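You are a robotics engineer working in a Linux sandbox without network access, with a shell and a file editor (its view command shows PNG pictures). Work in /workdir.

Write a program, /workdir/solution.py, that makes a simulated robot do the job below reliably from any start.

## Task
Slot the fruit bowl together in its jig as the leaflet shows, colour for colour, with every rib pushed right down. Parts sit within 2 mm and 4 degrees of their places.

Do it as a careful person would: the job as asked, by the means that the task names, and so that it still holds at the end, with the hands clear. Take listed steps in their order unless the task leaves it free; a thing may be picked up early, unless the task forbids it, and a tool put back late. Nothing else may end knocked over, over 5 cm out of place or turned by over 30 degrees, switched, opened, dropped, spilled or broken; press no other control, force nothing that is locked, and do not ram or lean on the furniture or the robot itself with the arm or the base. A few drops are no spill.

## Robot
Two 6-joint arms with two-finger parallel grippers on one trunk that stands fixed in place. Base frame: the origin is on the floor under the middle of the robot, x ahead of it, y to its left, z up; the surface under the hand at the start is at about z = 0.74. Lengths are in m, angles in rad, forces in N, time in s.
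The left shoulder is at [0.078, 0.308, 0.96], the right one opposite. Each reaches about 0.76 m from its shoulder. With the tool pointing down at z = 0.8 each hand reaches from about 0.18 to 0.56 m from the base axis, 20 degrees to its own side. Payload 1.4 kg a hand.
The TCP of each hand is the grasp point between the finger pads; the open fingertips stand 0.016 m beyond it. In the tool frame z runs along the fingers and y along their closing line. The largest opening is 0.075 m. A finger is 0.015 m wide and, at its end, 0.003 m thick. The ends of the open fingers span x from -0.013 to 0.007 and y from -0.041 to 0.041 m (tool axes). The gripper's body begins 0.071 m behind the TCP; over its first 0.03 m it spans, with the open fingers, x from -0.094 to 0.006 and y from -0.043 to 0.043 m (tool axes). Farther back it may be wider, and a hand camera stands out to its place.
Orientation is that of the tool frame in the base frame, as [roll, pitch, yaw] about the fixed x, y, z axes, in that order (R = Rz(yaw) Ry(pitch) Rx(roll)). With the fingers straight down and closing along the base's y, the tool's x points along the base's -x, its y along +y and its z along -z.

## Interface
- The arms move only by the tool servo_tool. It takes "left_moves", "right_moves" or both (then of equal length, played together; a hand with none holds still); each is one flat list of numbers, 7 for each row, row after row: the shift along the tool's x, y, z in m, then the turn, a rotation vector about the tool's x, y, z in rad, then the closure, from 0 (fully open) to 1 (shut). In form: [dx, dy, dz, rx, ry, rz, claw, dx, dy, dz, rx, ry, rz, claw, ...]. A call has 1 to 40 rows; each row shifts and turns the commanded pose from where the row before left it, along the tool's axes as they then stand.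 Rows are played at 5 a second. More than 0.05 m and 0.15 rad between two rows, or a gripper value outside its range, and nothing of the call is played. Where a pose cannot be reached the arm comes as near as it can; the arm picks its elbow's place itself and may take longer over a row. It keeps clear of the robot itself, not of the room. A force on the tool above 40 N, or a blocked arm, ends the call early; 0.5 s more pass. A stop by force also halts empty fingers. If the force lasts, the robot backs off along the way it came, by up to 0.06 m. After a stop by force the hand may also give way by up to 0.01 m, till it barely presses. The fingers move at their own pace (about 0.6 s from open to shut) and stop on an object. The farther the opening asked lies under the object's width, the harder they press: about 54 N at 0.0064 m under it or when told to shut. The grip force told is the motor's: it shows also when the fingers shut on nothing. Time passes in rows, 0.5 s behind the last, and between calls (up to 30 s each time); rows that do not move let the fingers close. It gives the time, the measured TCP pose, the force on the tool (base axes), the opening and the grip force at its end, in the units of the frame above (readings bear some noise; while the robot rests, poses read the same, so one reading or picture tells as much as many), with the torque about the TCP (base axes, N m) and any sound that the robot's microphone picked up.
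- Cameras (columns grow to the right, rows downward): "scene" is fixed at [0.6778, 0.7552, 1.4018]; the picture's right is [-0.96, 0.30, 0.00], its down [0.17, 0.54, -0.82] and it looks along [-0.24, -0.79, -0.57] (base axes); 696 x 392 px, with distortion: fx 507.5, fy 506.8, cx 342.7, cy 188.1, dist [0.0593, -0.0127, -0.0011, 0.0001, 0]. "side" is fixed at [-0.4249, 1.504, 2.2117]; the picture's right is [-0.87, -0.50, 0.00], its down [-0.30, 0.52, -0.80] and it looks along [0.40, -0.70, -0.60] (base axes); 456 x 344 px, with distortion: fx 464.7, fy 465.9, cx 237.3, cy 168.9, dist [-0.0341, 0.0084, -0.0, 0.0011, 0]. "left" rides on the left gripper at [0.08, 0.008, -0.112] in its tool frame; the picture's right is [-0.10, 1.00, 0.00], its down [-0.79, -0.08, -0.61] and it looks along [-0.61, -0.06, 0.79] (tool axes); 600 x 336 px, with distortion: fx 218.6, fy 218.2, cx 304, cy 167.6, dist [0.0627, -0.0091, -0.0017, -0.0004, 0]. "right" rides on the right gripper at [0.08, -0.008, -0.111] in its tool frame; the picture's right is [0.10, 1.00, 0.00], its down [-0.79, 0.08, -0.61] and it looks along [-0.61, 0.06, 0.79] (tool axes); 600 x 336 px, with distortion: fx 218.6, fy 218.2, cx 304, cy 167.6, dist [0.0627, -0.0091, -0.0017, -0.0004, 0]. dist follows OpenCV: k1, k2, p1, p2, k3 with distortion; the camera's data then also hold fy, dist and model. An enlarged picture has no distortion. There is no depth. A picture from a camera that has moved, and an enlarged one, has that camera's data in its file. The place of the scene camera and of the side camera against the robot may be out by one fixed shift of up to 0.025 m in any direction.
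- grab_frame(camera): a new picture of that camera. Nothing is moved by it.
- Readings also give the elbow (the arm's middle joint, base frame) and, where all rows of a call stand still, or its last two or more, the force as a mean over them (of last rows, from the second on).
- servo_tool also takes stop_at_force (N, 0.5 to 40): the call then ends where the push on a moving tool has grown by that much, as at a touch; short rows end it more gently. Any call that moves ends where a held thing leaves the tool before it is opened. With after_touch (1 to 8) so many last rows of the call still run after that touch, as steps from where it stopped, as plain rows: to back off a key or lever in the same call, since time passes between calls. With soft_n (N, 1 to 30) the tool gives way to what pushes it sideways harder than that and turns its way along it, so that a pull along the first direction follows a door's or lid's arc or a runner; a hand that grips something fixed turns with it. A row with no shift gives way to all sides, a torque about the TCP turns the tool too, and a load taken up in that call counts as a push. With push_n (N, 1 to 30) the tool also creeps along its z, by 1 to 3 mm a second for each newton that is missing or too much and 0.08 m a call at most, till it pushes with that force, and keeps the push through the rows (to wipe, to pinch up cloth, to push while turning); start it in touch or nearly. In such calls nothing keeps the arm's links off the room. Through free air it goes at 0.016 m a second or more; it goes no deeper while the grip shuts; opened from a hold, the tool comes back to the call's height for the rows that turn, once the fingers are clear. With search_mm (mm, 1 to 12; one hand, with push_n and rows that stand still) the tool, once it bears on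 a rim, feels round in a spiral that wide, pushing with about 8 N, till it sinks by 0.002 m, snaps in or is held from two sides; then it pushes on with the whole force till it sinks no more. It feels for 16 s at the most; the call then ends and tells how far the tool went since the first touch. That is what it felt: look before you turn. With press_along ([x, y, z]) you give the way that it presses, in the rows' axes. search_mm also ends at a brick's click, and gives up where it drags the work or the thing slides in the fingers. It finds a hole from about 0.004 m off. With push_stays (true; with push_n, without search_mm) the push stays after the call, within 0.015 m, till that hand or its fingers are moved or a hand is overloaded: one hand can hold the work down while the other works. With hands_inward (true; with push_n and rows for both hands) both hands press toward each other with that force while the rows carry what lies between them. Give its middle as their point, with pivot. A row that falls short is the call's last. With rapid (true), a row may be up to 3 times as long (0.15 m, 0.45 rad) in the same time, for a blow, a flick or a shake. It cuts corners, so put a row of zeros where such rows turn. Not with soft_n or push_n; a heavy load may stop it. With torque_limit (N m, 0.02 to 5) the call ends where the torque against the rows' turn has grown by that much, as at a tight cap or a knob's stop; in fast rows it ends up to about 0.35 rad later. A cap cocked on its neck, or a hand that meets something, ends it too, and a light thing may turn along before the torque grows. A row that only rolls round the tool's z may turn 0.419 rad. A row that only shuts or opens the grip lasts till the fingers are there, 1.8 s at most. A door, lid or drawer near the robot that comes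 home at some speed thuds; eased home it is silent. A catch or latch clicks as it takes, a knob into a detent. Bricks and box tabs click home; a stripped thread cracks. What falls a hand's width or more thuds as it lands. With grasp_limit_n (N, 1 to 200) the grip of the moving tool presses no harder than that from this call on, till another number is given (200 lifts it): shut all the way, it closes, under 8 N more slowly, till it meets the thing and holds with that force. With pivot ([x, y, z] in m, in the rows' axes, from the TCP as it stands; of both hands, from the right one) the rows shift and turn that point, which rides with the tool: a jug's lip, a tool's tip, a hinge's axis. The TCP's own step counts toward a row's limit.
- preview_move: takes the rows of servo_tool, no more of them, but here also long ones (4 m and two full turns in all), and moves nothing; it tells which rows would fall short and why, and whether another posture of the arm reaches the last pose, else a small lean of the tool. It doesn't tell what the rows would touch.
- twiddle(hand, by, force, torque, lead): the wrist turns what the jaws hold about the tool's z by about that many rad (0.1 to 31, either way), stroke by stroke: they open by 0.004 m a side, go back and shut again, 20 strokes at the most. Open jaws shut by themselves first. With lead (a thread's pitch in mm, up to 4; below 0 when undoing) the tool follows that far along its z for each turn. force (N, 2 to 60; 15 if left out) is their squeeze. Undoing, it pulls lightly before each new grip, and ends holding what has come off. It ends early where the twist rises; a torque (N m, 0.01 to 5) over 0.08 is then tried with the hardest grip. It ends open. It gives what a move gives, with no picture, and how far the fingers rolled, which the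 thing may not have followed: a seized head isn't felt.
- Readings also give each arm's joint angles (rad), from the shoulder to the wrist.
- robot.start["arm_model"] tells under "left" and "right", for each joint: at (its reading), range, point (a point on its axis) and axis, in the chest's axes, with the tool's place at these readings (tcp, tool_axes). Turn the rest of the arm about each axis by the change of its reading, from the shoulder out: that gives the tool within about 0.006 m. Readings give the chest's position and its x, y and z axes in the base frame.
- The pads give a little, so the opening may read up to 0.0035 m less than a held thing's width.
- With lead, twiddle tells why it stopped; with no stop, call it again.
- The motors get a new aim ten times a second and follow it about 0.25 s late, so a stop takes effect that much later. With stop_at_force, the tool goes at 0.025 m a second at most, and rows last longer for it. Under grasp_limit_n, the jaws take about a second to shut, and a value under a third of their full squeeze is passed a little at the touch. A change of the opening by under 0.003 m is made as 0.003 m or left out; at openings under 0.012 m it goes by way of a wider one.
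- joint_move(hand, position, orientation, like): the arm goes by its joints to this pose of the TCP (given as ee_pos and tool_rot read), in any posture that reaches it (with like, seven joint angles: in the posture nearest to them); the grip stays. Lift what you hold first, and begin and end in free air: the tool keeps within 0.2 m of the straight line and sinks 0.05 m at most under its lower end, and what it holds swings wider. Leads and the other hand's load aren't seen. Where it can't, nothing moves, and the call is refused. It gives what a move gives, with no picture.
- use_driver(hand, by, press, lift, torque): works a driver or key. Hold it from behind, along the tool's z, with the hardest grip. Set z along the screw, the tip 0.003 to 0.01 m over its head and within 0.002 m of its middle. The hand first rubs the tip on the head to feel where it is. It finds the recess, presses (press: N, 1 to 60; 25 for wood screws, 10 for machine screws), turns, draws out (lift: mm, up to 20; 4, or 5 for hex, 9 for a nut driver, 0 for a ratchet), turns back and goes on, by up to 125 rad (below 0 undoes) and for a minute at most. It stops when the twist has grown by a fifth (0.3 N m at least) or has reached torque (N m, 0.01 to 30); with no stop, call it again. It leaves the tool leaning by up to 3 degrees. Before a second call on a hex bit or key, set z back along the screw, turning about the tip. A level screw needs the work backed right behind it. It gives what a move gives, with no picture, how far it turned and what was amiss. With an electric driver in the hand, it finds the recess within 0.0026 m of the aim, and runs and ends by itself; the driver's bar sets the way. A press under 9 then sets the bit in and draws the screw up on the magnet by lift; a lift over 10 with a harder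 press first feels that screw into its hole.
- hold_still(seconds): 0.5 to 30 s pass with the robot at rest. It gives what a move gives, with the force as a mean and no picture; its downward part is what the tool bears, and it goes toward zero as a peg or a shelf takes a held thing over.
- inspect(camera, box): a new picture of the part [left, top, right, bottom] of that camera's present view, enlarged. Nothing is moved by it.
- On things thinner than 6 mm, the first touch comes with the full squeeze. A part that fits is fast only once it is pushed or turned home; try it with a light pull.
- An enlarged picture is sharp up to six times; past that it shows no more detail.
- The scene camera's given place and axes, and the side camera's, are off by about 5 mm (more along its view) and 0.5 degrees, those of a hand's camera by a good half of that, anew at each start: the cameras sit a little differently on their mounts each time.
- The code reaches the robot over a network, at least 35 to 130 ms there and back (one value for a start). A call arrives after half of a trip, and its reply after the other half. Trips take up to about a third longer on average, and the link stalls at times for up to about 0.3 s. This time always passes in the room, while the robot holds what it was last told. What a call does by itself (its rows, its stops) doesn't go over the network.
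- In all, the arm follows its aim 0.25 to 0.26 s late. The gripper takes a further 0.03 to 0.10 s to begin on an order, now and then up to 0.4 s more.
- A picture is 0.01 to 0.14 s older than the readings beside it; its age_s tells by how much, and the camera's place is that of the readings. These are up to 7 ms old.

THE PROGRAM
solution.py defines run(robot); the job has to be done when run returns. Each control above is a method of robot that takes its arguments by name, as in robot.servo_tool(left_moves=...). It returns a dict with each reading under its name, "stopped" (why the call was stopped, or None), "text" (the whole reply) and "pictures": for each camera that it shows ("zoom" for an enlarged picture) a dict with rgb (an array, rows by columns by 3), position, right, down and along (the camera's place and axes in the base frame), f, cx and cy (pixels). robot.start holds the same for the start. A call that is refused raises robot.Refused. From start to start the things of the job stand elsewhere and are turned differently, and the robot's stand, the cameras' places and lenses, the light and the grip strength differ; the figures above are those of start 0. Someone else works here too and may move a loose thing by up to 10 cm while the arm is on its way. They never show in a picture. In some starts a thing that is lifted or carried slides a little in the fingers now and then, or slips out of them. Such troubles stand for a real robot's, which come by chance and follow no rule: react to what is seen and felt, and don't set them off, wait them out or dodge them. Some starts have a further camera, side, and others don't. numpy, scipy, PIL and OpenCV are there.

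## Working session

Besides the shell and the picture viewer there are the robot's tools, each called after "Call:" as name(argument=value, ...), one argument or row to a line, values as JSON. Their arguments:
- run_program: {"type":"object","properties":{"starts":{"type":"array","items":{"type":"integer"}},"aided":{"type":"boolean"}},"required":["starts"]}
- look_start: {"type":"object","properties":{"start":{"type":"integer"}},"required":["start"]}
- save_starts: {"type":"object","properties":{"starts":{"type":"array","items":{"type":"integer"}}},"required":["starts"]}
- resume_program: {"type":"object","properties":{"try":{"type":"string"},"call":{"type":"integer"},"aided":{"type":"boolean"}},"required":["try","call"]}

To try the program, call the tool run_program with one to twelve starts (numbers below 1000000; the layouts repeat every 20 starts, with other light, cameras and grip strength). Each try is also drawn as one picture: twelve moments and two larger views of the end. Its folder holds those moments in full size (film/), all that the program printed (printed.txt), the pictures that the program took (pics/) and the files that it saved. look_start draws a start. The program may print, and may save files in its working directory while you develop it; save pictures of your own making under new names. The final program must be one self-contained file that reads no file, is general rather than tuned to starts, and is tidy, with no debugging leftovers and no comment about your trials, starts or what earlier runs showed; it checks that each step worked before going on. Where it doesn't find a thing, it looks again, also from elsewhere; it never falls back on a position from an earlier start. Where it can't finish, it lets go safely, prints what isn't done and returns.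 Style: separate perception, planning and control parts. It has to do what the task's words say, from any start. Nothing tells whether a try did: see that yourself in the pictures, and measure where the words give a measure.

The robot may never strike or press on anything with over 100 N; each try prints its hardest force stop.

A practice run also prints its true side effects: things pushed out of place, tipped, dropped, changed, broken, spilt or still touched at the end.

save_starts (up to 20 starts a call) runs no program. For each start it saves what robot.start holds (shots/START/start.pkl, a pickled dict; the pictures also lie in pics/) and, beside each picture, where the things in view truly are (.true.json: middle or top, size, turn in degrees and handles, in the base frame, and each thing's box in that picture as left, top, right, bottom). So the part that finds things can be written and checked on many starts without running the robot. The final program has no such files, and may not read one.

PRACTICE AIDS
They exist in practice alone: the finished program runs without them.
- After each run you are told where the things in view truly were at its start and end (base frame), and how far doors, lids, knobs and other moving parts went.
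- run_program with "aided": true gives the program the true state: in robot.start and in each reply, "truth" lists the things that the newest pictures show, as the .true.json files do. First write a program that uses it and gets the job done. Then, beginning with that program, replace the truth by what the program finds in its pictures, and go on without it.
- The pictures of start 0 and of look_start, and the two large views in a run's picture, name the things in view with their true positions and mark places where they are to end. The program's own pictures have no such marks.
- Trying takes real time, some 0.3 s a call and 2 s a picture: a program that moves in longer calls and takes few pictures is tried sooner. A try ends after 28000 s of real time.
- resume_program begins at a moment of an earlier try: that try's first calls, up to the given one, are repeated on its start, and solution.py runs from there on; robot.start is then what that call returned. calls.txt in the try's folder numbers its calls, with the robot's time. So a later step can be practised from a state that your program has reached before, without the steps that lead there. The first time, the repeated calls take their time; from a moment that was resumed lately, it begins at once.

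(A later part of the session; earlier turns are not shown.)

```bash
cd /workdir && cat src/h_job.py
```

```text
# ======================================================================================
# Control: the job
# ======================================================================================

class Job:
    # Where a hand watches from: heading inward and elevation (degrees), distance (mm).
    WATCH, WATCH_HANDOVER = (52, 36, 350), (40, 30, 330)
    VARIANTS = ((0, 0, 0), (-15, 6, 20), (15, 0, 40))
    APPROACH = 45 * MM

    def __init__(self, robot):
        self.robot = robot
        self.arms = [Arm(robot, "left"), Arm(robot, "right")]
        self.arms[0].partner, self.arms[1].partner = self.arms[::-1]
        self.scene = Scene(self.arms)
        self.attempt = self.misses = 0

    def holder(self):
        return next((arm for arm in self.arms if arm.rib), None)

    # ---- moving about and looking ----

    def obstacles(self, arm):
        return np.r_[self.scene.obstacles(arm.rib), arm.partner.body.points()]

    def go(self, arm, goal):
        """Takes a hand to a pose if it has a free way there; says if it had."""
        way = next(filter(arm.can_follow, itertools.islice(ways(arm, goal, self.obstacles(arm)), 8)), None)
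        if way is not None:
            arm.follow(way)
        return way is not None

    def travel(self, arm, goal):
        """Takes a hand to a pose; an empty partner makes room if need be."""
        other = arm.partner
        if not (self.go(arm, goal) or not other.rib and self.go(other, rest_pose(other)) and self.go(arm, goal)):
            raise Trouble(f"the {arm.side} hand has no free way")

    def rest(self, arm):
        if np.linalg.norm(gap(arm.body.pose, rest_pose(arm))[:3]) > 30 * MM:
            self.travel(arm, rest_pose(arm))

    def face(self, arm, viewpoint, target=None, normal=None):
        """Takes an empty hand to where its camera sees the target, or else the jig."""
        target = self.scene.jig.pose[:3, 3] if target is None else target
        goal = vantage(arm, target, self.obstacles(arm), *viewpoint, normal)
        if goal is None:
            raise Trouble(f"the {arm.side} hand has no place to look from")
        self.travel(arm, goal)
        if arm.opening < WIDEST:
            arm.set_opening(WIDEST)

    def look(self, arms, loose=(), focus=None, loaded=False):
        """Takes pictures with these hands and brings the scene up to date; gives the views and their fit."""
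        views = [arm.view(None if arm.rib else focus) for arm in arms]
        pinches_before = {arm: arm.pinch() for arm in arms if arm.rib}
        fit = self.scene.fix(arms, views, loose, loaded)
        if fit is None:
            raise Trouble("the pictures don't show what was expected")
        for arm, before in pinches_before.items():
            if (np.abs(gap(before, arm.pinch())) > sigma(7, 6)).any():
                raise Trouble(f"the {arm.rib.pattern.name} slid in the {arm.side} hand")
        return views, fit

    def bowl_focus(self, *extra):
        return np.concatenate([carry(self.scene.jig.pose, corners(self.scene.jig.solids[1:])), *extra])

    # ---- finding things ----

    def jig_sightings(self):
        """Gives the jig as one camera after another shows it, with the hands moved about in between."""
        for spot, inward in ((None, 0), ((0.18, 0.48, 1.0), 0), ((0.28, 0.27, 1.0), 40)):
            for arm in self.arms if spot else []:
                position = np.multiply(spot, (1, arm.outward, 1))
                arm.move(line(arm.body.pose, tool_pose(position, -inward * arm.outward * DEG, inward / 3 * DEG)))
            for camera in [name for name in ("scene", "side") if name in self.robot.start["pictures"]]:
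                picture = self.robot.grab_frame(camera=camera)["pictures"][camera]
                yield find_jig(View(picture, Body(pose=camera_pose(picture))), sigma(12, 0.6))
            for arm in self.arms if inward else []:
                yield find_jig(arm.view(), sigma(10, 3))

    def calibrate(self, arm):
        """Looks at the jig from several sides; says if it was seen where it is thought to be."""
        seen = 0
        for viewpoint in ((55, 55, 420), (75, 45, 380), (45, 38, 400)):
            with contextlib.suppress(Trouble):
                self.face(arm, viewpoint)
                seen += self.scene.orient(arm, arm.view())
        return seen >= 2

    def survey(self):
        scene = self.scene
        for scene.jig in filter(None, self.jig_sightings()):
            if all(self.calibrate(arm) for arm in self.arms):
                break
        else:
            raise Trouble("the jig was not found")
        for (aside, inward), arm in itertools.product(((250, 0), (280, 20), (190, -15), (380, 0)), self.arms):
            if len(scene.racks) < len(KINDS):
                target = scene.jig.pose[:3, 3] + np.array([-15, aside * arm.outward, 0]) * MM
                with contextlib.suppress(Trouble):
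                    self.face(arm, (inward, 55, 380), target)
                    (view,), _ = self.look([arm])
                    scene.add_rack(view, target)
        if len(scene.racks) < len(KINDS):
            raise Trouble("the racks of ribs were not found")
        for arm in self.arms:
            self.face(arm, (25, 45, 400), scene.jig.pose[:3, 3] + Y * arm.outward * 90 * MM)
        self.look(self.arms, [(rack, flat(1.5, 0.3)) for rack in scene.racks.values()]
                  + [(rib, sigma((3, 1, 0.2), (1.5, 0.2, 0.4))) for rib in scene.ribs])

    def stills(self, target, viewpoints, focus=None):
        """Views of the target by each hand in turn, which stay good after the hands have moved on."""
        stills = []
        for arm in self.arms:
            self.rest(arm.partner)
            for viewpoint in viewpoints:
                with contextlib.suppress(Trouble):
                    self.face(arm, viewpoint, target)
                    (view,), _ = self.look([arm], focus=focus)
                    stills.append(view.still([hand.body for hand in self.arms]))
        return stills

    def find_again(self, rib, seat):
        """Looks for a lost rib: first round where it was last, then all over the work place."""
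        scene, views = self.scene, []
        slots = [rack.pose @ slot for rack in scene.racks.values() for slot in rack_slots(len(rack.solids) - 2)]
        hints = np.array([rib.pose, seat] + slots)
        for spot in [rib.middle(), *carry(scene.jig.pose, grid((-50, -200), (0, -300, 300), 0))]:
            views += self.stills(np.r_[spot[:2], TABLE_HEIGHT], ((5, 62, 360), (35, 45, 380), (70, 58, 360)))
            keep("stills", scene, views, rib)
            if views and find_rib(views, scene.things(), rib, hints) > 0.4:
                views += self.stills(rib.middle(), ((25, 58, 320),), rib.points())
                support = Fit(views, scene.things() + [rib], [Belief(rib, sigma(3, 3))], (4, 3, 3)).support(rib)
                note("FOUND", rib.pattern.name, "%.2f" % support, gap(scene.jig.pose, rib.pose)[:3] / MM, Rotation.from_matrix(rib.pose[:3, :3]).as_euler("xyz", degrees=True))
                if support > 0.4:
                    rib.lost = False
                    return
        raise Hopeless(f"the {rib.pattern.name} is not to be found")

    # ---- handling a rib ----

    def close_in(self, arm, rib, grasp, lookers):
        """Slides the open fingers onto their hold and shuts them; backs off again if that doesn't work."""
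        try:
            for back in (24 * MM, 0):
                goal = grasp.tool(rib.pose, back)
                arm.move_straight(goal)
                arm.settle(goal, sigma((1.5, 1.2, 1.5), 1.2), 4)
                self.look(lookers)
            error = gap(grasp.tool(rib.pose), arm.body.pose)
            arm.set_opening(0)
            note("grasp", arm.side, error / U6, "width", arm.width, span(rib.pattern, grasp.hold))
            if abs(arm.width - span(rib.pattern, grasp.hold)) > (2 if by_faces(grasp.hold) else 5):
                raise Trouble(f"the {arm.side} hand missed the {rib.pattern.name}")
        except Trouble:
            arm.set_opening(grasp.opening)
            arm.move_straight(grasp.tool(rib.pose, self.APPROACH))
            rib.lost = not self.holder()
            raise
        arm.partner.rib = None
        arm.rib, arm.grip = rib, inv(grasp.hold @ nudge(error * (1, 0, 1, 0, 1, 0)) @ arm.calibration.mount())
        arm.update()

    def pick_up(self, rib, arm, pose, grasp):
        note("PICK", rib.pattern.name, arm.side, fingertip(grasp.hold) / MM, grasp.hold[:3, 2], grasp.opening, rotvec(grasp.righting[:3, :3])[0] / DEG)
        rib.pose = pose
        self.rest(arm.partner)
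        arm.set_opening(grasp.opening)
        self.travel(arm, grasp.tool(pose, self.APPROACH))
        _, fit = self.look([arm], [(rib, sigma((1, 1, 0.3), (2, 0.3, 0.7)))])
        note("presence %.2f" % fit.support(rib), np.array(fit.tally([rib])), gap(pose, rib.pose) / U6)
        if fit.belies([rib], None, 0.25):
            rib.lost = True
            raise Trouble(f"the {rib.pattern.name} is not where it was")
        self.close_in(arm, rib, grasp, [arm])
        if self.scene.row_of(rib) is None:
            arm.rise(30 * MM)

    def hand_over(self, giver, place, hold):
        rib, taker, grasp = giver.rib, giver.partner, Grasp(hold, THICKNESS + HANDOVER_PLAY)
        note("HAND OVER", taker.side, fingertip(hold) / MM, gap(shift(*self.scene.jig.pose[:3, 3]), place) / U6)
        self.rest(taker)
        self.travel(giver, place @ giver.hold())
        self.face(taker, self.WATCH_HANDOVER, rib.middle() - Z * 40 * MM, rib.pose[:3, 1])
        self.look(self.arms)
        taker.set_opening(grasp.opening)
        self.travel(taker, grasp.tool(rib.pose, self.APPROACH))
        self.look(self.arms)
        away = inv(giver.hold()) @ backed(giver.hold(), 40 * MM)
        self.close_in(taker, rib, grasp, self.arms)
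        giver.let_go(HANDOVER_PLAY)
        giver.move_straight(giver.body.pose @ away, free=False)
        self.rest(giver)

    def put_down(self, arm):
        rib, goal = arm.rib, resting_place(arm, self.obstacles(arm))
        if goal is None:
            raise Trouble(f"there is no place to put the {rib.pattern.name} down")
        note("PUT DOWN", goal[:3, 3] / MM)
        self.travel(arm, raised(goal, 30 * MM))
        arm.move_straight(goal, 5, free=False)
        arm.let_go(PICK_PLAY)
        rib.lost = True
        arm.move_straight(arm.body.pose @ shift(z=-self.APPROACH), 8, free=False)

    def align(self, arm, goal, focus):
        """Brings the held rib to a pose close by, as both cameras show it; gives the error that is left."""
        tolerance = sigma((0.7, 0.6, 2.5), (1.2, 0.8, 0.3))
        for tries_left in range(4, -1, -1):
            self.look(self.arms, focus=focus)
            error = gap(goal, arm.rib.pose)
            note(" align", error / U6)
            if (np.abs(error) < (1.3 if tries_left > 1 else 2.2) * tolerance).all():
                return error
            if tries_left:
                arm.settle(goal, tolerance, 3)
        raise Trouble(f"the {arm.rib.pattern.name} does not come into line with its slots")

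    def watch(self, arm, seat):
        """Has the other hand watch the held rib at a seat; gives the points that its pictures are to show."""
        self.face(arm.partner, np.add(self.WATCH, self.VARIANTS[self.attempt % len(self.VARIANTS)]), seat[:3, 3], seat[:3, 1])
        focus = self.bowl_focus(arm.rib.points(seat), arm.rib.points(raised(seat, arm.rib.pattern.entry_heights()[0])))
        self.look(self.arms, focus=focus, loaded=stands_in(arm.rib, seat))
        return focus

    def draw_out(self, arm, row):
        """Lifts the held rib out of a row of slots. It is levelled first, since a cocked rib drags others along."""
        focus, error = self.watch(arm, row), gap(row, arm.rib.pose)
        note("DRAW OUT", error / U6)
        row, clear = row @ shift(x=error[0] * (abs(error[0]) > 4 * MM)), arm.rib.pattern.entry_heights()[0] + 5 * MM
        for height in np.arange(max(0, error[2]), clear, 15 * MM):
            arm.move_straight(raised(row, height) @ arm.hold(), 4, free=False)
            with contextlib.suppress(Trouble):
                self.align(arm, raised(row, height), focus)
        arm.rise(30 * MM)

    def set_in(self, arm, seat, lean):
        """Lowers the held rib into its slots and lets go once it is seen to be in."""
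        rib, pattern = arm.rib, arm.rib.pattern
        first, gate = pattern.entry_heights()
        note("SET IN lean", lean / DEG, arm.calibration.posture(leaning(seat, gate, lean) @ arm.hold())[0] * 100)
        begun = stands_in(rib, seat)
        if not begun:
            self.travel(arm, leaning(seat, first + 25 * MM, lean) @ arm.hold())
        focus = self.watch(arm, seat)
        for attempt in range(int(begun), 4):
            for height in (first + 4 * MM, gate + 4 * MM)[attempt % 2:]:
                arm.move_straight(leaning(seat, height, lean) @ arm.hold(), 4 if attempt else 8, free=attempt == 0)
                error = self.align(arm, leaning(seat, height, lean), focus)
            # What is left of the error is kept: to reverse a joint on the way down would do more harm.
            kept = nudge(error * (1, 1, 0, 1, 0, 1)) @ arm.hold()
            low = max(release_height(pattern, seat @ arm.hold(), self.scene.obstacles(rib)), 3 * MM if lean else 0)
            way = way_in(pattern, seat, lean, low, rocking=attempt > 0)
            arm.move([pose @ kept for pose in way], 2 if attempt or pattern.blunt_height() else 4, free=False)
            self.look(self.arms, focus=focus, loaded=True)
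            error = gap(seat, rib.pose)
            note("down", attempt, "low", round(low / MM), error / U6)
            if error[2] + 0.05 * abs(error[4]) < pattern.safe_height():
                arm.play([(arm.aim + arm.q) / 2])
                arm.let_go(RELEASE_PLAY)
                self.scene.seats[rib] = seat
                arm.rise(35 * MM)
                return
        raise Trouble(f"the {pattern.name} does not go into its slots")

    def bring(self, rib, seat):
        """Takes the rib from where it is, in a hand or not, to its seat."""
        route = Route(self.arms, rib.pattern, seat, self.scene.jig, self.scene.obstacles(rib))
        if not self.holder():
            choices = route.picks(rib)
            if not choices:
                rib.lost = True
                raise Trouble(f"the {rib.pattern.name} can't be taken hold of")
            self.misses += 1
            self.pick_up(rib, *choices[(self.misses - 1) // 2 % len(choices)])
            self.misses = 0
        for _ in range(4):
            arm = self.holder()
            action, *details = route.next_step(arm, arm.hold())
            row = self.scene.row_of(rib)
            if row is not None and not (action == "set in" and np.allclose(row, details[0])):
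                self.draw_out(arm, row)
            if action == "set in":
                return self.set_in(arm, *details)
            if action is None:
                break
            self.hand_over(arm, *details)
        self.put_down(self.holder())
        raise Trouble(f"no hold on the {rib.pattern.name} led to its seat")

    def press(self, rib):
        """Pushes a rib that stands proud down with shut fingertips."""
        choice = pressing_pose(self.arms, rib, self.scene.obstacles(rib))
        if choice is None:
            raise Trouble(f"the {rib.pattern.name} can't be pressed")
        arm, tool = choice
        touch = carry(inv(rib.pose), fingertip(tool))
        depth = min(fingertip(tool)[2] - self.scene.seats[rib][2, 3] - touch[2], 15 * MM) + 12 * MM
        note("PRESS", rib.pattern.name, arm.side, touch / MM, depth / MM)
        self.rest(arm.partner)
        self.travel(arm, raised(tool, 30 * MM))
        arm.set_opening(0)
        arm.move_straight(raised(tool, 8 * MM))
        for _ in range(2):
            self.look([arm])
            arm.settle(raised(tool, 8 * MM), sigma((2, 0.8, 2), 1.5), 3)
        arm.move_straight(raised(tool, -depth), 3, free=False)
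        arm.move_straight(raised(tool, 30 * MM), 8, free=False)

    def check_bowl(self, in_view=False):
        """Sees that the ribs set in so far are right down, pressing if need be; gives those that aren't."""
        seats = self.scene.seats
        for presses_left in (3, 2, 1, 0):
            for arm in [] if in_view else self.arms:
                self.face(arm, self.WATCH)
            focus = self.bowl_focus(*(rib.points(seat) for rib, seat in seats.items()))
            strays = self.scene.strays([arm.view(focus) for arm in self.arms])
            if strays is None:
                raise Trouble("the bowl is not seen")
            proud = [rib for rib, support in strays.items() if support > 0.3 and is_in_slots(rib, seats[rib])]
            if not presses_left or not strays or not (proud or in_view):
                return list(strays)
            if not in_view:
                self.press(proud[0])
            in_view = False

    def get_clear(self):
        """Takes empty hands aside."""
        for arm in self.arms:
            if not arm.rib:
                if arm.opening == 0:
                    arm.let_go(RELEASE_PLAY)
                self.rest(arm)

    def fit_rib(self, pattern, seat):
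        scene, self.misses = self.scene, 0
        rib = next(rib for rib in scene.ribs if rib.pattern is pattern and rib not in scene.seats)
        for self.attempt in range(12):
            keep("mark", scene)
            try:
                if self.attempt:
                    self.get_clear()
                if rib.lost:
                    self.find_again(rib, seat)
                    if is_in_slots(rib, seat):
                        scene.seats[rib] = seat
                placed = rib in scene.seats
                if not placed:
                    self.bring(rib, seat)
                if rib not in self.check_bowl(in_view=not placed):
                    return
                del scene.seats[rib]
                rib.lost = True
                raise Trouble(f"the {pattern.name} is not right down")
            except Trouble as trouble:
                print(f"Trying again: {trouble}.")
                note("TROUBLE", trouble)
        raise Hopeless(f"the {pattern.name} could not be fitted")

    def assemble(self):
        self.survey()
        for pattern in PATTERNS:
            for seat in pattern.seats():
                self.fit_rib(pattern, self.scene.jig.pose @ seat)
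        strays = self.check_bowl()
        if strays:
            raise Trouble("not right down: " + ", ".join(rib.pattern.name for rib in strays))

    def withdraw(self):
        """Puts down what a hand still holds, and takes both hands aside."""
        with contextlib.suppress(Trouble, self.robot.Refused):
            arm = self.holder()
            if arm and self.scene.row_of(arm.rib) is not None:
                arm.let_go(RELEASE_PLAY)
            elif arm:
                self.put_down(arm)
        for arm in self.arms if self.scene.jig else []:
            with contextlib.suppress(Trouble, self.robot.Refused):
                self.rest(arm)


def run(robot):
    job = Job(robot)
    try:
        job.assemble()
        print("The bowl is together, with every rib right down.")
    except (Trouble, Hopeless, robot.Refused) as trouble:
        total = sum(len(pattern.seats()) for pattern in PATTERNS)
        print(f"The bowl is not finished: {trouble}. {len(job.scene.seats)} of its {total} ribs are set in.")
    job.withdraw()
```

```bash
cd /workdir && cat src/c_fit.py src/e_chain.py
```

```text
# ======================================================================================
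# Perception: fitting the model's edges to pictures
# ======================================================================================

def camera_pose(picture):
    axes = np.transpose([picture["right"], picture["down"], picture["along"]])
    return frame(picture["position"], Rotation.from_matrix(axes).as_matrix())


class View:
    """A picture without distortion, taken by the camera `eye` (a Body)."""

    def __init__(self, picture, eye, zoom=1.0):
        self.eye = eye
        self.focal = np.array([picture["f"], picture.get("fy", picture["f"])])
        self.centre = np.array([picture["cx"], picture["cy"]])
        rgb = np.ascontiguousarray(picture["rgb"])
        if picture.get("dist") is not None:
            K = np.array([[self.focal[0], 0, self.centre[0]], [0, self.focal[1], self.centre[1]], [0, 0, 1]])
            maps = cv2.initUndistortRectifyMap(K, np.asarray(picture["dist"], float), None, K,
                                               rgb.shape[1::-1], cv2.CV_32FC1)
            rgb = cv2.remap(rgb, *maps, cv2.INTER_CUBIC)
            self.valid = ((maps[0] > 1) & (maps[0] < rgb.shape[1] - 2) & (maps[1] > 1) & (maps[1] < rgb.shape[0] - 2))
        else:
            self.valid = np.ones(rgb.shape[:2], bool)
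        self.rgb = cv2.GaussianBlur(rgb.astype(np.float32), (0, 0), 0.6)
        self.size = np.array(rgb.shape[1::-1])
        self.zoom = zoom

    def pixels(self, points):
        return points[..., :2] / points[..., 2:] * self.focal + self.centre

    def sample(self, pixels, image=None):
        pixels = pixels.astype(np.float32)
        return cv2.remap(self.rgb if image is None else image, pixels[..., 0], pixels[..., 1],
                         cv2.INTER_LINEAR, borderMode=cv2.BORDER_REPLICATE)

    def still(self, grippers):
        """Cuts the view loose from its hand, and blanks out the grippers where they now are."""
        self.valid = self.valid & (cv2.dilate((Sketch(self, grippers).face > 0).astype(np.uint8), np.ones((7, 7))) == 0)
        self.eye = Body(pose=self.eye.pose)
        return self


NEAR = 8 * MM


def in_front(polygon):
    """The part of a polygon (camera axes) that lies before the lens."""
    if polygon[:, 2].min() >= NEAR:
        return polygon
    kept = []
    for a, b in zip(polygon, np.roll(polygon, -1, axis=0)):
        if a[2] >= NEAR:
            kept.append(a)
        if (a[2] >= NEAR) != (b[2] >= NEAR):
            kept.append(a + (b - a) * (NEAR - a[2]) / (b[2] - a[2]))
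    return np.array(kept)


class Sketch:
    """What a view would show of these bodies: the nearest face at each pixel, and each face's colour."""

    def __init__(self, view, bodies):
        self.view = view
        width, height = view.size
        self.face = np.zeros((height, width), np.int32)
        self.depth = np.full((height, width), np.inf, np.float32)
        self.drawn = []
        colours, known = [[TABLE_COLOUR]], [[True]]
        count = 1
        for body in bodies:
            for solid in body.solids:
                if self.draw(solid, inv(view.eye.pose) @ body.pose, count):
                    self.drawn.append((body, solid, count))
                    up = np.clip(solid.normals @ body.pose[2, :3], -0.3, 1)[:, None]
                    colours.append(solid.colour[0] + (solid.colour[1] - solid.colour[0]) * up)
                    known.append([body.modelled] * len(up))
                    count += len(up)
        self.colours, self.known = np.concatenate(colours), np.concatenate(known)

    def draw(self, solid, T, first):
        view = self.view
        corners = carry(T, solid.corners)
        if corners[:, 2].max() < NEAR:
            return False
        normals = solid.normals @ T[:3, :3].T
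        offsets = (normals * corners[solid.anchor]).sum(1)
        shown = [k for k in np.flatnonzero(offsets < -1e-6) if corners[solid.faces[k], 2].max() > NEAR]
        shown.sort(key=lambda k: 1 if k >= len(offsets) - 2 else -np.linalg.norm(corners[solid.faces[k]].sum(0)))
        polygons = [view.pixels(in_front(corners[solid.faces[k]])) for k in shown]
        if not polygons:
            return False
        every = np.concatenate(polygons)
        low = np.clip(np.floor(every.min(0)), 0, view.size).astype(int)
        high = np.clip(np.ceil(every.max(0)) + 1, 0, view.size).astype(int)
        if (high <= low).any():
            return False
        patch = np.full((high - low)[::-1], -1, np.int32)
        for k, polygon in zip(shown, polygons):
            cv2.fillPoly(patch, [np.round((polygon - low) * 8).astype(np.int32)], int(k), shift=3)
        v, u = np.nonzero(patch >= 0)
        k = patch[v, u]
        u, v = u + low[0], v + low[1]
        slope = (normals[k, 0] * (u - view.centre[0]) / view.focal[0]
                 + normals[k, 1] * (v - view.centre[1]) / view.focal[1] + normals[k, 2])
        depth = np.clip(offsets[k] / np.minimum(slope, -1e-6), corners[:, 2].min(), corners[:, 2].max())
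        nearer = depth < self.depth[v, u]
        u, v = u[nearer], v[nearer]
        self.depth[v, u], self.face[v, u] = depth[nearer], first + k[nearer]
        return True

    def edges(self):
        """For each drawn solid, the edge points in sight, with their normals and expected colour steps."""
        view = self.view
        for body, solid, first in self.drawn:
            if not body.modelled:
                continue
            T = inv(view.eye.pose) @ body.pose
            points = carry(T, solid.points)
            index = np.flatnonzero(points[:, 2] > 3 * NEAR)
            pixels = view.pixels(points[index])
            inside = ((pixels > 4) & (pixels < view.size - 5)).all(1)
            index, pixels = index[inside], pixels[inside]
            along = view.pixels(points[index] + MM * solid.tangents[index] @ T[:3, :3].T) - pixels
            scale = np.linalg.norm(along, axis=1) + 1e-9
            normals = along[:, ::-1] * (1, -1) / scale[:, None]
            spots = np.round(pixels + normals * np.array([-1.6, 1.6])[:, None, None]).astype(int)
            sides = self.face[spots[..., 1], spots[..., 0]]
            steps = self.colours[sides[1]] - self.colours[sides[0]]
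            own = (sides[:, :, None] == first + solid.beside[index]).any(axis=(0, 2))
            good = (own & self.known[sides].all(0) & view.valid[spots[..., 1], spots[..., 0]].all(0)
                    & (np.linalg.norm(steps, axis=1) > 14))
            if good.any():
                yield body, solid, index[good], pixels[good], normals[good], steps[good], scale[good]


class Marks:
    """The model's edge points in one view, and how much the picture looks like them across each edge."""

    def __init__(self, view, bodies, reach):
        self.view = view
        found = list(Sketch(view, bodies).edges())
        self.bodies = [f[0] for f in found for _ in f[2]]
        if not found:
            return
        self.local = np.concatenate([f[1].points[f[2]] for f in found])
        self.pixels, self.normals, self.steps, scale = (np.concatenate([f[k] for f in found]) for k in (3, 4, 5, 6))
        self.offsets = np.arange(-reach, reach + 1)
        across = np.arange(-reach - 1, reach + 2)[None, :, None] * self.normals[:, None]
        sideways = (self.normals[:, ::-1] * (1, -1) * np.clip(0.6 * scale, 0.5, 2.5)[:, None])[:, None]
        profile = sum(view.sample(self.pixels[:, None] + across + k * sideways) for k in (-1, 0, 1)) / 3
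        slope = profile[:, 2:] - profile[:, :-2]
        contrast = np.linalg.norm(self.steps, axis=1)
        response = np.einsum("ijk,ik->ij", slope, self.steps / contrast[:, None])
        before, here, after = response[:, :-2], response[:, 1:-1], response[:, 2:]
        peak = (here > before) & (here >= after) & (here > 5)
        self.places = self.offsets[1:-1] + np.where(peak, 0.5 * (after - before) / (2 * here - before - after + 1e-6), 0)
        self.strength = peak * np.minimum(1, here / (6 + 0.15 * contrast[:, None])) ** 2
        self.weight = np.minimum(1, scale * 1.2) * np.minimum(1, contrast / 50)
        self.grain = 0.25 * scale

    def members(self, body):
        return np.array([b is body for b in self.bodies], bool)

    def slopes(self, free):
        """How far each point moves across its edge (pixels) for a step of each free body."""
        view = self.view
        J = np.zeros((len(self.local), 6 * len(free)))
        for body in set(self.bodies):
            rows = self.members(body)
            T = inv(view.eye.pose) @ body.pose
            points = carry(T, self.local[rows])
            flat = self.normals[rows] * view.focal / points[:, 2:]
            pull = np.c_[flat, -(flat * points[:, :2]).sum(1) / points[:, 2]]
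            if view.eye in free:
                k = 6 * free.index(view.eye)
                J[rows, k:k + 6] = -np.c_[pull, np.cross(points, pull)]
            if body in free:
                k = 6 * free.index(body)
                pull = pull @ T[:3, :3]
                J[rows, k:k + 6] = np.c_[pull, np.cross(self.local[rows], pull)]
        return J

    def match(self, moved, spread):
        """The likeliest picture edge for each point once it has moved so far, and how good that is."""
        spread = np.hypot(spread, self.grain)[:, None]
        score = self.strength * np.exp(-0.5 * ((self.places - moved[:, None]) / spread) ** 2)
        best = score.argmax(1)
        rows = np.arange(len(best))
        return self.places[rows, best], score[rows, best]


class Belief:
    """What is known beforehand of a body's pose, alone or against another body (sigma: 3 in m, 3 in rad)."""

    def __init__(self, body, sigma, base=None, at=np.eye(4)):
        self.body, self.base, self.sigma, self.at = body, base, np.asarray(sigma, float), at
        self.expected = (body.pose if base is None else inv(base.pose) @ body.pose) @ at

    def error(self, body_step=np.zeros(6), base_step=np.zeros(6)):
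        pose = self.body.pose @ nudge(body_step) @ self.at
        if self.base is not None:
            pose = inv(self.base.pose @ nudge(base_step)) @ pose
        return gap(self.expected, pose) / self.sigma

    def linearised(self, free):
        error = self.error()
        J = np.zeros((6, 6 * len(free)))
        for k, step in enumerate(np.eye(6) * 1e-5):
            if self.body in free:
                J[:, 6 * free.index(self.body) + k] = (self.error(body_step=step) - error) / 1e-5
            if self.base in free:
                J[:, 6 * free.index(self.base) + k] = (self.error(base_step=step) - error) / 1e-5
        return error, J


class Fit:
    """Moves the bodies named in the beliefs till the model's edges lie on those of the pictures."""

    def __init__(self, views, bodies, beliefs, reaches=(8, 4, 3), follow=lambda: None):
        self.free = free = list(dict.fromkeys(belief.body for belief in beliefs))
        for reach in reaches:
            follow()
            self.marks = [m for m in (Marks(view, bodies, round(reach * view.zoom ** 0.6)) for view in views) if m.bodies]
            slopes = [m.slopes(free) for m in self.marks]
            error, prior = (np.concatenate(part) for part in zip(*(b.linearised(free) for b in beliefs)))
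            step = np.zeros(6 * len(free))
            for share in np.geomspace(0.6, 0.15, 8):
                H, g = prior.T @ prior, -prior.T @ error
                for m, J in zip(self.marks, slopes):
                    spread = max(0.7, share * m.offsets[-1])
                    place, score = m.match(J @ step, spread)
                    weighted = J.T * (m.weight * score / (1 + spread + m.grain) ** 2)
                    H, g = H + weighted @ J, g + weighted @ place
                step = np.linalg.solve(H, g)
            for k, body in enumerate(free):
                body.pose = body.pose @ nudge(step[6 * k:6 * k + 6])
        follow()
        self.covariance = np.linalg.inv(H)
        self.scores = [m.match(J @ step, 1.0)[1] for m, J in zip(self.marks, slopes)]

    def tally(self, bodies, eye=None):
        """How much of these bodies' edges the pictures (or those of one eye) bear out, and how much they should."""
        seen = total = 0.0
        for m, score in zip(self.marks, self.scores):
            if eye in (None, m.view.eye):
                rows = np.any([m.members(body) for body in bodies], axis=0)
                seen, total = seen + m.weight[rows] @ score[rows], total + m.weight[rows].sum()
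        return seen, total

    def support(self, *bodies, eye=None):
        seen, total = self.tally(bodies, eye)
        return seen / (total + 10)

    def belies(self, bodies, eye, share):
        """Whether enough of these bodies should be in sight, yet less than this share of their edges is."""
        seen, total = self.tally(bodies, eye)
        return total > 20 and seen < share * (total + 10)

    def covariance_of(self, body):
        k = 6 * self.free.index(body)
        return self.covariance[k:k + 6, k:k + 6]

    def doubt(self, body):
        return np.sqrt(np.diag(self.covariance_of(body)))


# ======================================================================================
# Perception: where the hands truly are
# ======================================================================================

class Chain:
    """An arm's six joints as the robot tells them. The methods also take whole arrays of postures."""

    STRAIGHTEST_ELBOW = 0.45

    def __init__(self, start, side):
        model = start["arm_model"][side]
        chest = frame(start["chest position"], np.transpose(start["chest axes"]))
        self.used = [k for k, axis in enumerate(model["axis"]) if np.any(axis)]
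        self.rest = np.array(model["at"])[self.used]
        self.low, self.high = np.array(model["range"])[self.used].T + np.array([[0.02], [-0.02]])
        self.low[2] = self.STRAIGHTEST_ELBOW
        axes = np.array(model["axis"])[self.used] @ chest[:3, :3].T
        self.axes = axes / np.linalg.norm(axes, axis=1)[:, None]
        self.points = carry(chest, np.array(model["point"])[self.used])
        self.twists = np.zeros((6, 4, 4))
        self.twists[:, :3, :3] = np.cross(np.eye(3), self.axes[:, None])
        self.twists[:, :3, 3] = np.cross(self.points, self.axes)
        self.tool = chest @ frame(model["tcp"], Rotation.from_matrix(np.transpose(model["tool_axes"])).as_matrix())

    def links(self, q):
        """The tool's pose, and each joint's axis and a point on it."""
        angles = (q - self.rest)[..., None, None]
        moves = np.eye(4) + np.sin(angles) * self.twists + (1 - np.cos(angles)) * (self.twists @ self.twists)
        for k in range(1, 6):
            moves[..., k, :, :] = moves[..., k - 1, :, :] @ moves[..., k, :, :]
        axes = (moves[..., :3, :3] @ self.axes[:, :, None])[..., 0]
        points = (moves[..., :3, :3] @ self.points[:, :, None])[..., 0] + moves[..., :3, 3]
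        return moves[..., 5, :, :] @ self.tool, axes, points

    def forward(self, q):
        return self.links(q)[0]

    def jacobian(self, q, attached=np.eye(4)):
        """The pose of a frame on the tool, and its step (in its own axes) for a turn of each joint."""
        T, axes, points = self.links(q)
        T = T @ attached
        R = T[..., :3, :3]
        return T, np.swapaxes(np.concatenate([np.cross(axes, T[..., None, :3, 3] - points) @ R, axes @ R], -1), -1, -2)

    def solve(self, target, q):
        """The postures nearest to these tool poses, found from q on, and how far (m) each falls short."""
        scale = np.r_[1, 1, 1, 0.3, 0.3, 0.3]
        q = np.broadcast_to(q, target.shape[:-2] + (6,))
        for _ in range(40):
            T, J = self.jacobian(q)
            error, J = gap(T, target) * scale, J * scale[:, None]
            Jt = np.swapaxes(J, -1, -2)
            pull = (Jt @ error[..., None])[..., 0]
            free = ~(((q <= self.low) & (pull < 0)) | ((q >= self.high) & (pull > 0)))
            H = Jt @ J * free[..., None] * free[..., None, :] + 5e-5 * np.eye(6)
            step = np.linalg.solve(H, (pull * free)[..., None])[..., 0]
            size = np.abs(step).max(-1, keepdims=True)
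            q = np.clip(q + step * np.minimum(1, 0.4 / (size + 1e-12)), self.low, self.high)
            if size.max() < 1e-5:
                break
        return q, np.linalg.norm(error, axis=-1)

    def posture(self, tool, q):
        """The posture close to q that has exactly this tool pose."""
        for _ in range(3):
            T, J = self.jacobian(q)
            q = q + np.linalg.solve(J.T @ J + 1e-5 * np.eye(6), J.T @ gap(T, tool))
        return q

    def load(self, q):
        """Roughly the torque (N m) that the arm's weight puts on each joint."""
        T, axes, points = self.links(q)
        centres = [points[..., 1:3, :].mean(-2), points[..., 2:4, :].mean(-2), points[..., 4, :],
                   (T @ (-0.044, 0, -0.12, 1))[..., :3]]
        return sum(weight * (np.cross(centre[..., None, :] - points, -Z) * axes).sum(-1) * (np.arange(6) <= last)
                   for centre, weight, last in zip(centres, (13.7, 9.8, 4.9, 8.8), (1, 2, 4, 5)))


class Calibration:
    """Learns from the hand camera's fixes how an arm's true pose differs from its motor readings.

    A Kalman filter estimates the joints' offsets, their give under load, the camera's mount, the
    arm's place against the table and a slack in each joint that holds only near the present posture.
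    """

    OFFSET, GIVE, SLACK, MOUNT, STAND = (slice(6 * k, 6 * k + 6) for k in range(5))
    SLACK_SIZE = 0.002
    BACKLASH = np.array([2.7, 0, 0, 0, 0.6, 1.0]) * 1e-3

    def __init__(self, chain, mount, q):
        self.chain, self.told_mount, self.q = chain, mount, q
        self.play = np.zeros(6)
        self.state = np.zeros(30)
        self.state[self.OFFSET] = (0, -0.007, -0.015, 0, 0, 0)
        self.state[self.GIVE] = (0, 0.001, 0.003, 0.006, 0.02, 0)
        self.covariance = np.diag(np.r_[0.012, 0.01, 0.012, 0.03, 0.03, 0.04, 1e-4, 5e-4, 0.002, 0.005, 0.02, 1e-3,
                                        np.full(6, self.SLACK_SIZE), sigma(2.5, 0.2), sigma((15, 15, 2), (0.2, 0.3, 0.7))] ** 2)

    def moved(self, q):
        """Follows the motors to the posture q."""
        self.play = np.clip(self.play - (q - self.q), -self.BACKLASH, self.BACKLASH)
        kept = np.ones(30)
        kept[self.SLACK] = np.exp(-np.abs(q - self.q).max() / 0.3)
        self.state *= kept
        self.covariance = self.covariance * np.outer(kept, kept) + np.diag((1 - kept ** 2) * self.SLACK_SIZE ** 2)
        self.q = q

    def error(self, q, state):
        return state[self.OFFSET] + state[self.GIVE] * self.chain.load(q) + state[self.SLACK] + self.play

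    def mount(self):
        return self.told_mount @ nudge(self.state[self.MOUNT])

    def tool(self, q=None, state=None):
        q, state = self.q if q is None else q, self.state if state is None else state
        return nudge(state[self.STAND]) @ self.chain.forward(q + self.error(q, state))

    def eye(self, state=None):
        state = self.state if state is None else state
        return self.tool(state=state) @ self.told_mount @ nudge(state[self.MOUNT])

    def posture(self, tool, near=None):
        """The motor angles that bring the tool truly to these poses, and how far each falls short."""
        q, miss = self.chain.solve(inv(nudge(self.state[self.STAND])) @ tool, self.q if near is None else near)
        return q - self.error(q, self.state), miss

    def sensitivity(self):
        eye = self.eye()
        return gap(eye, np.array([self.eye(self.state + step) for step in np.eye(30) * 1e-5])).T / 1e-5

    def doubt(self):
        H = self.sensitivity()
        return np.sqrt(np.diag(H @ self.covariance @ H.T))

    def learn(self, eye, covariance):
        self.covariance[self.SLACK, self.SLACK] += np.eye(6) * 0.0015 ** 2
        before = self.state.copy()
        for _ in range(3):
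            H = self.sensitivity()
            noise = 4 * covariance + np.diag(sigma(0.15, 0.03) ** 2)
            gain = self.covariance @ H.T @ inv(H @ self.covariance @ H.T + noise)
            self.state = before + gain @ (gap(self.eye(), eye) + H @ (self.state - before))
        self.covariance = self.covariance - gain @ H @ self.covariance
```

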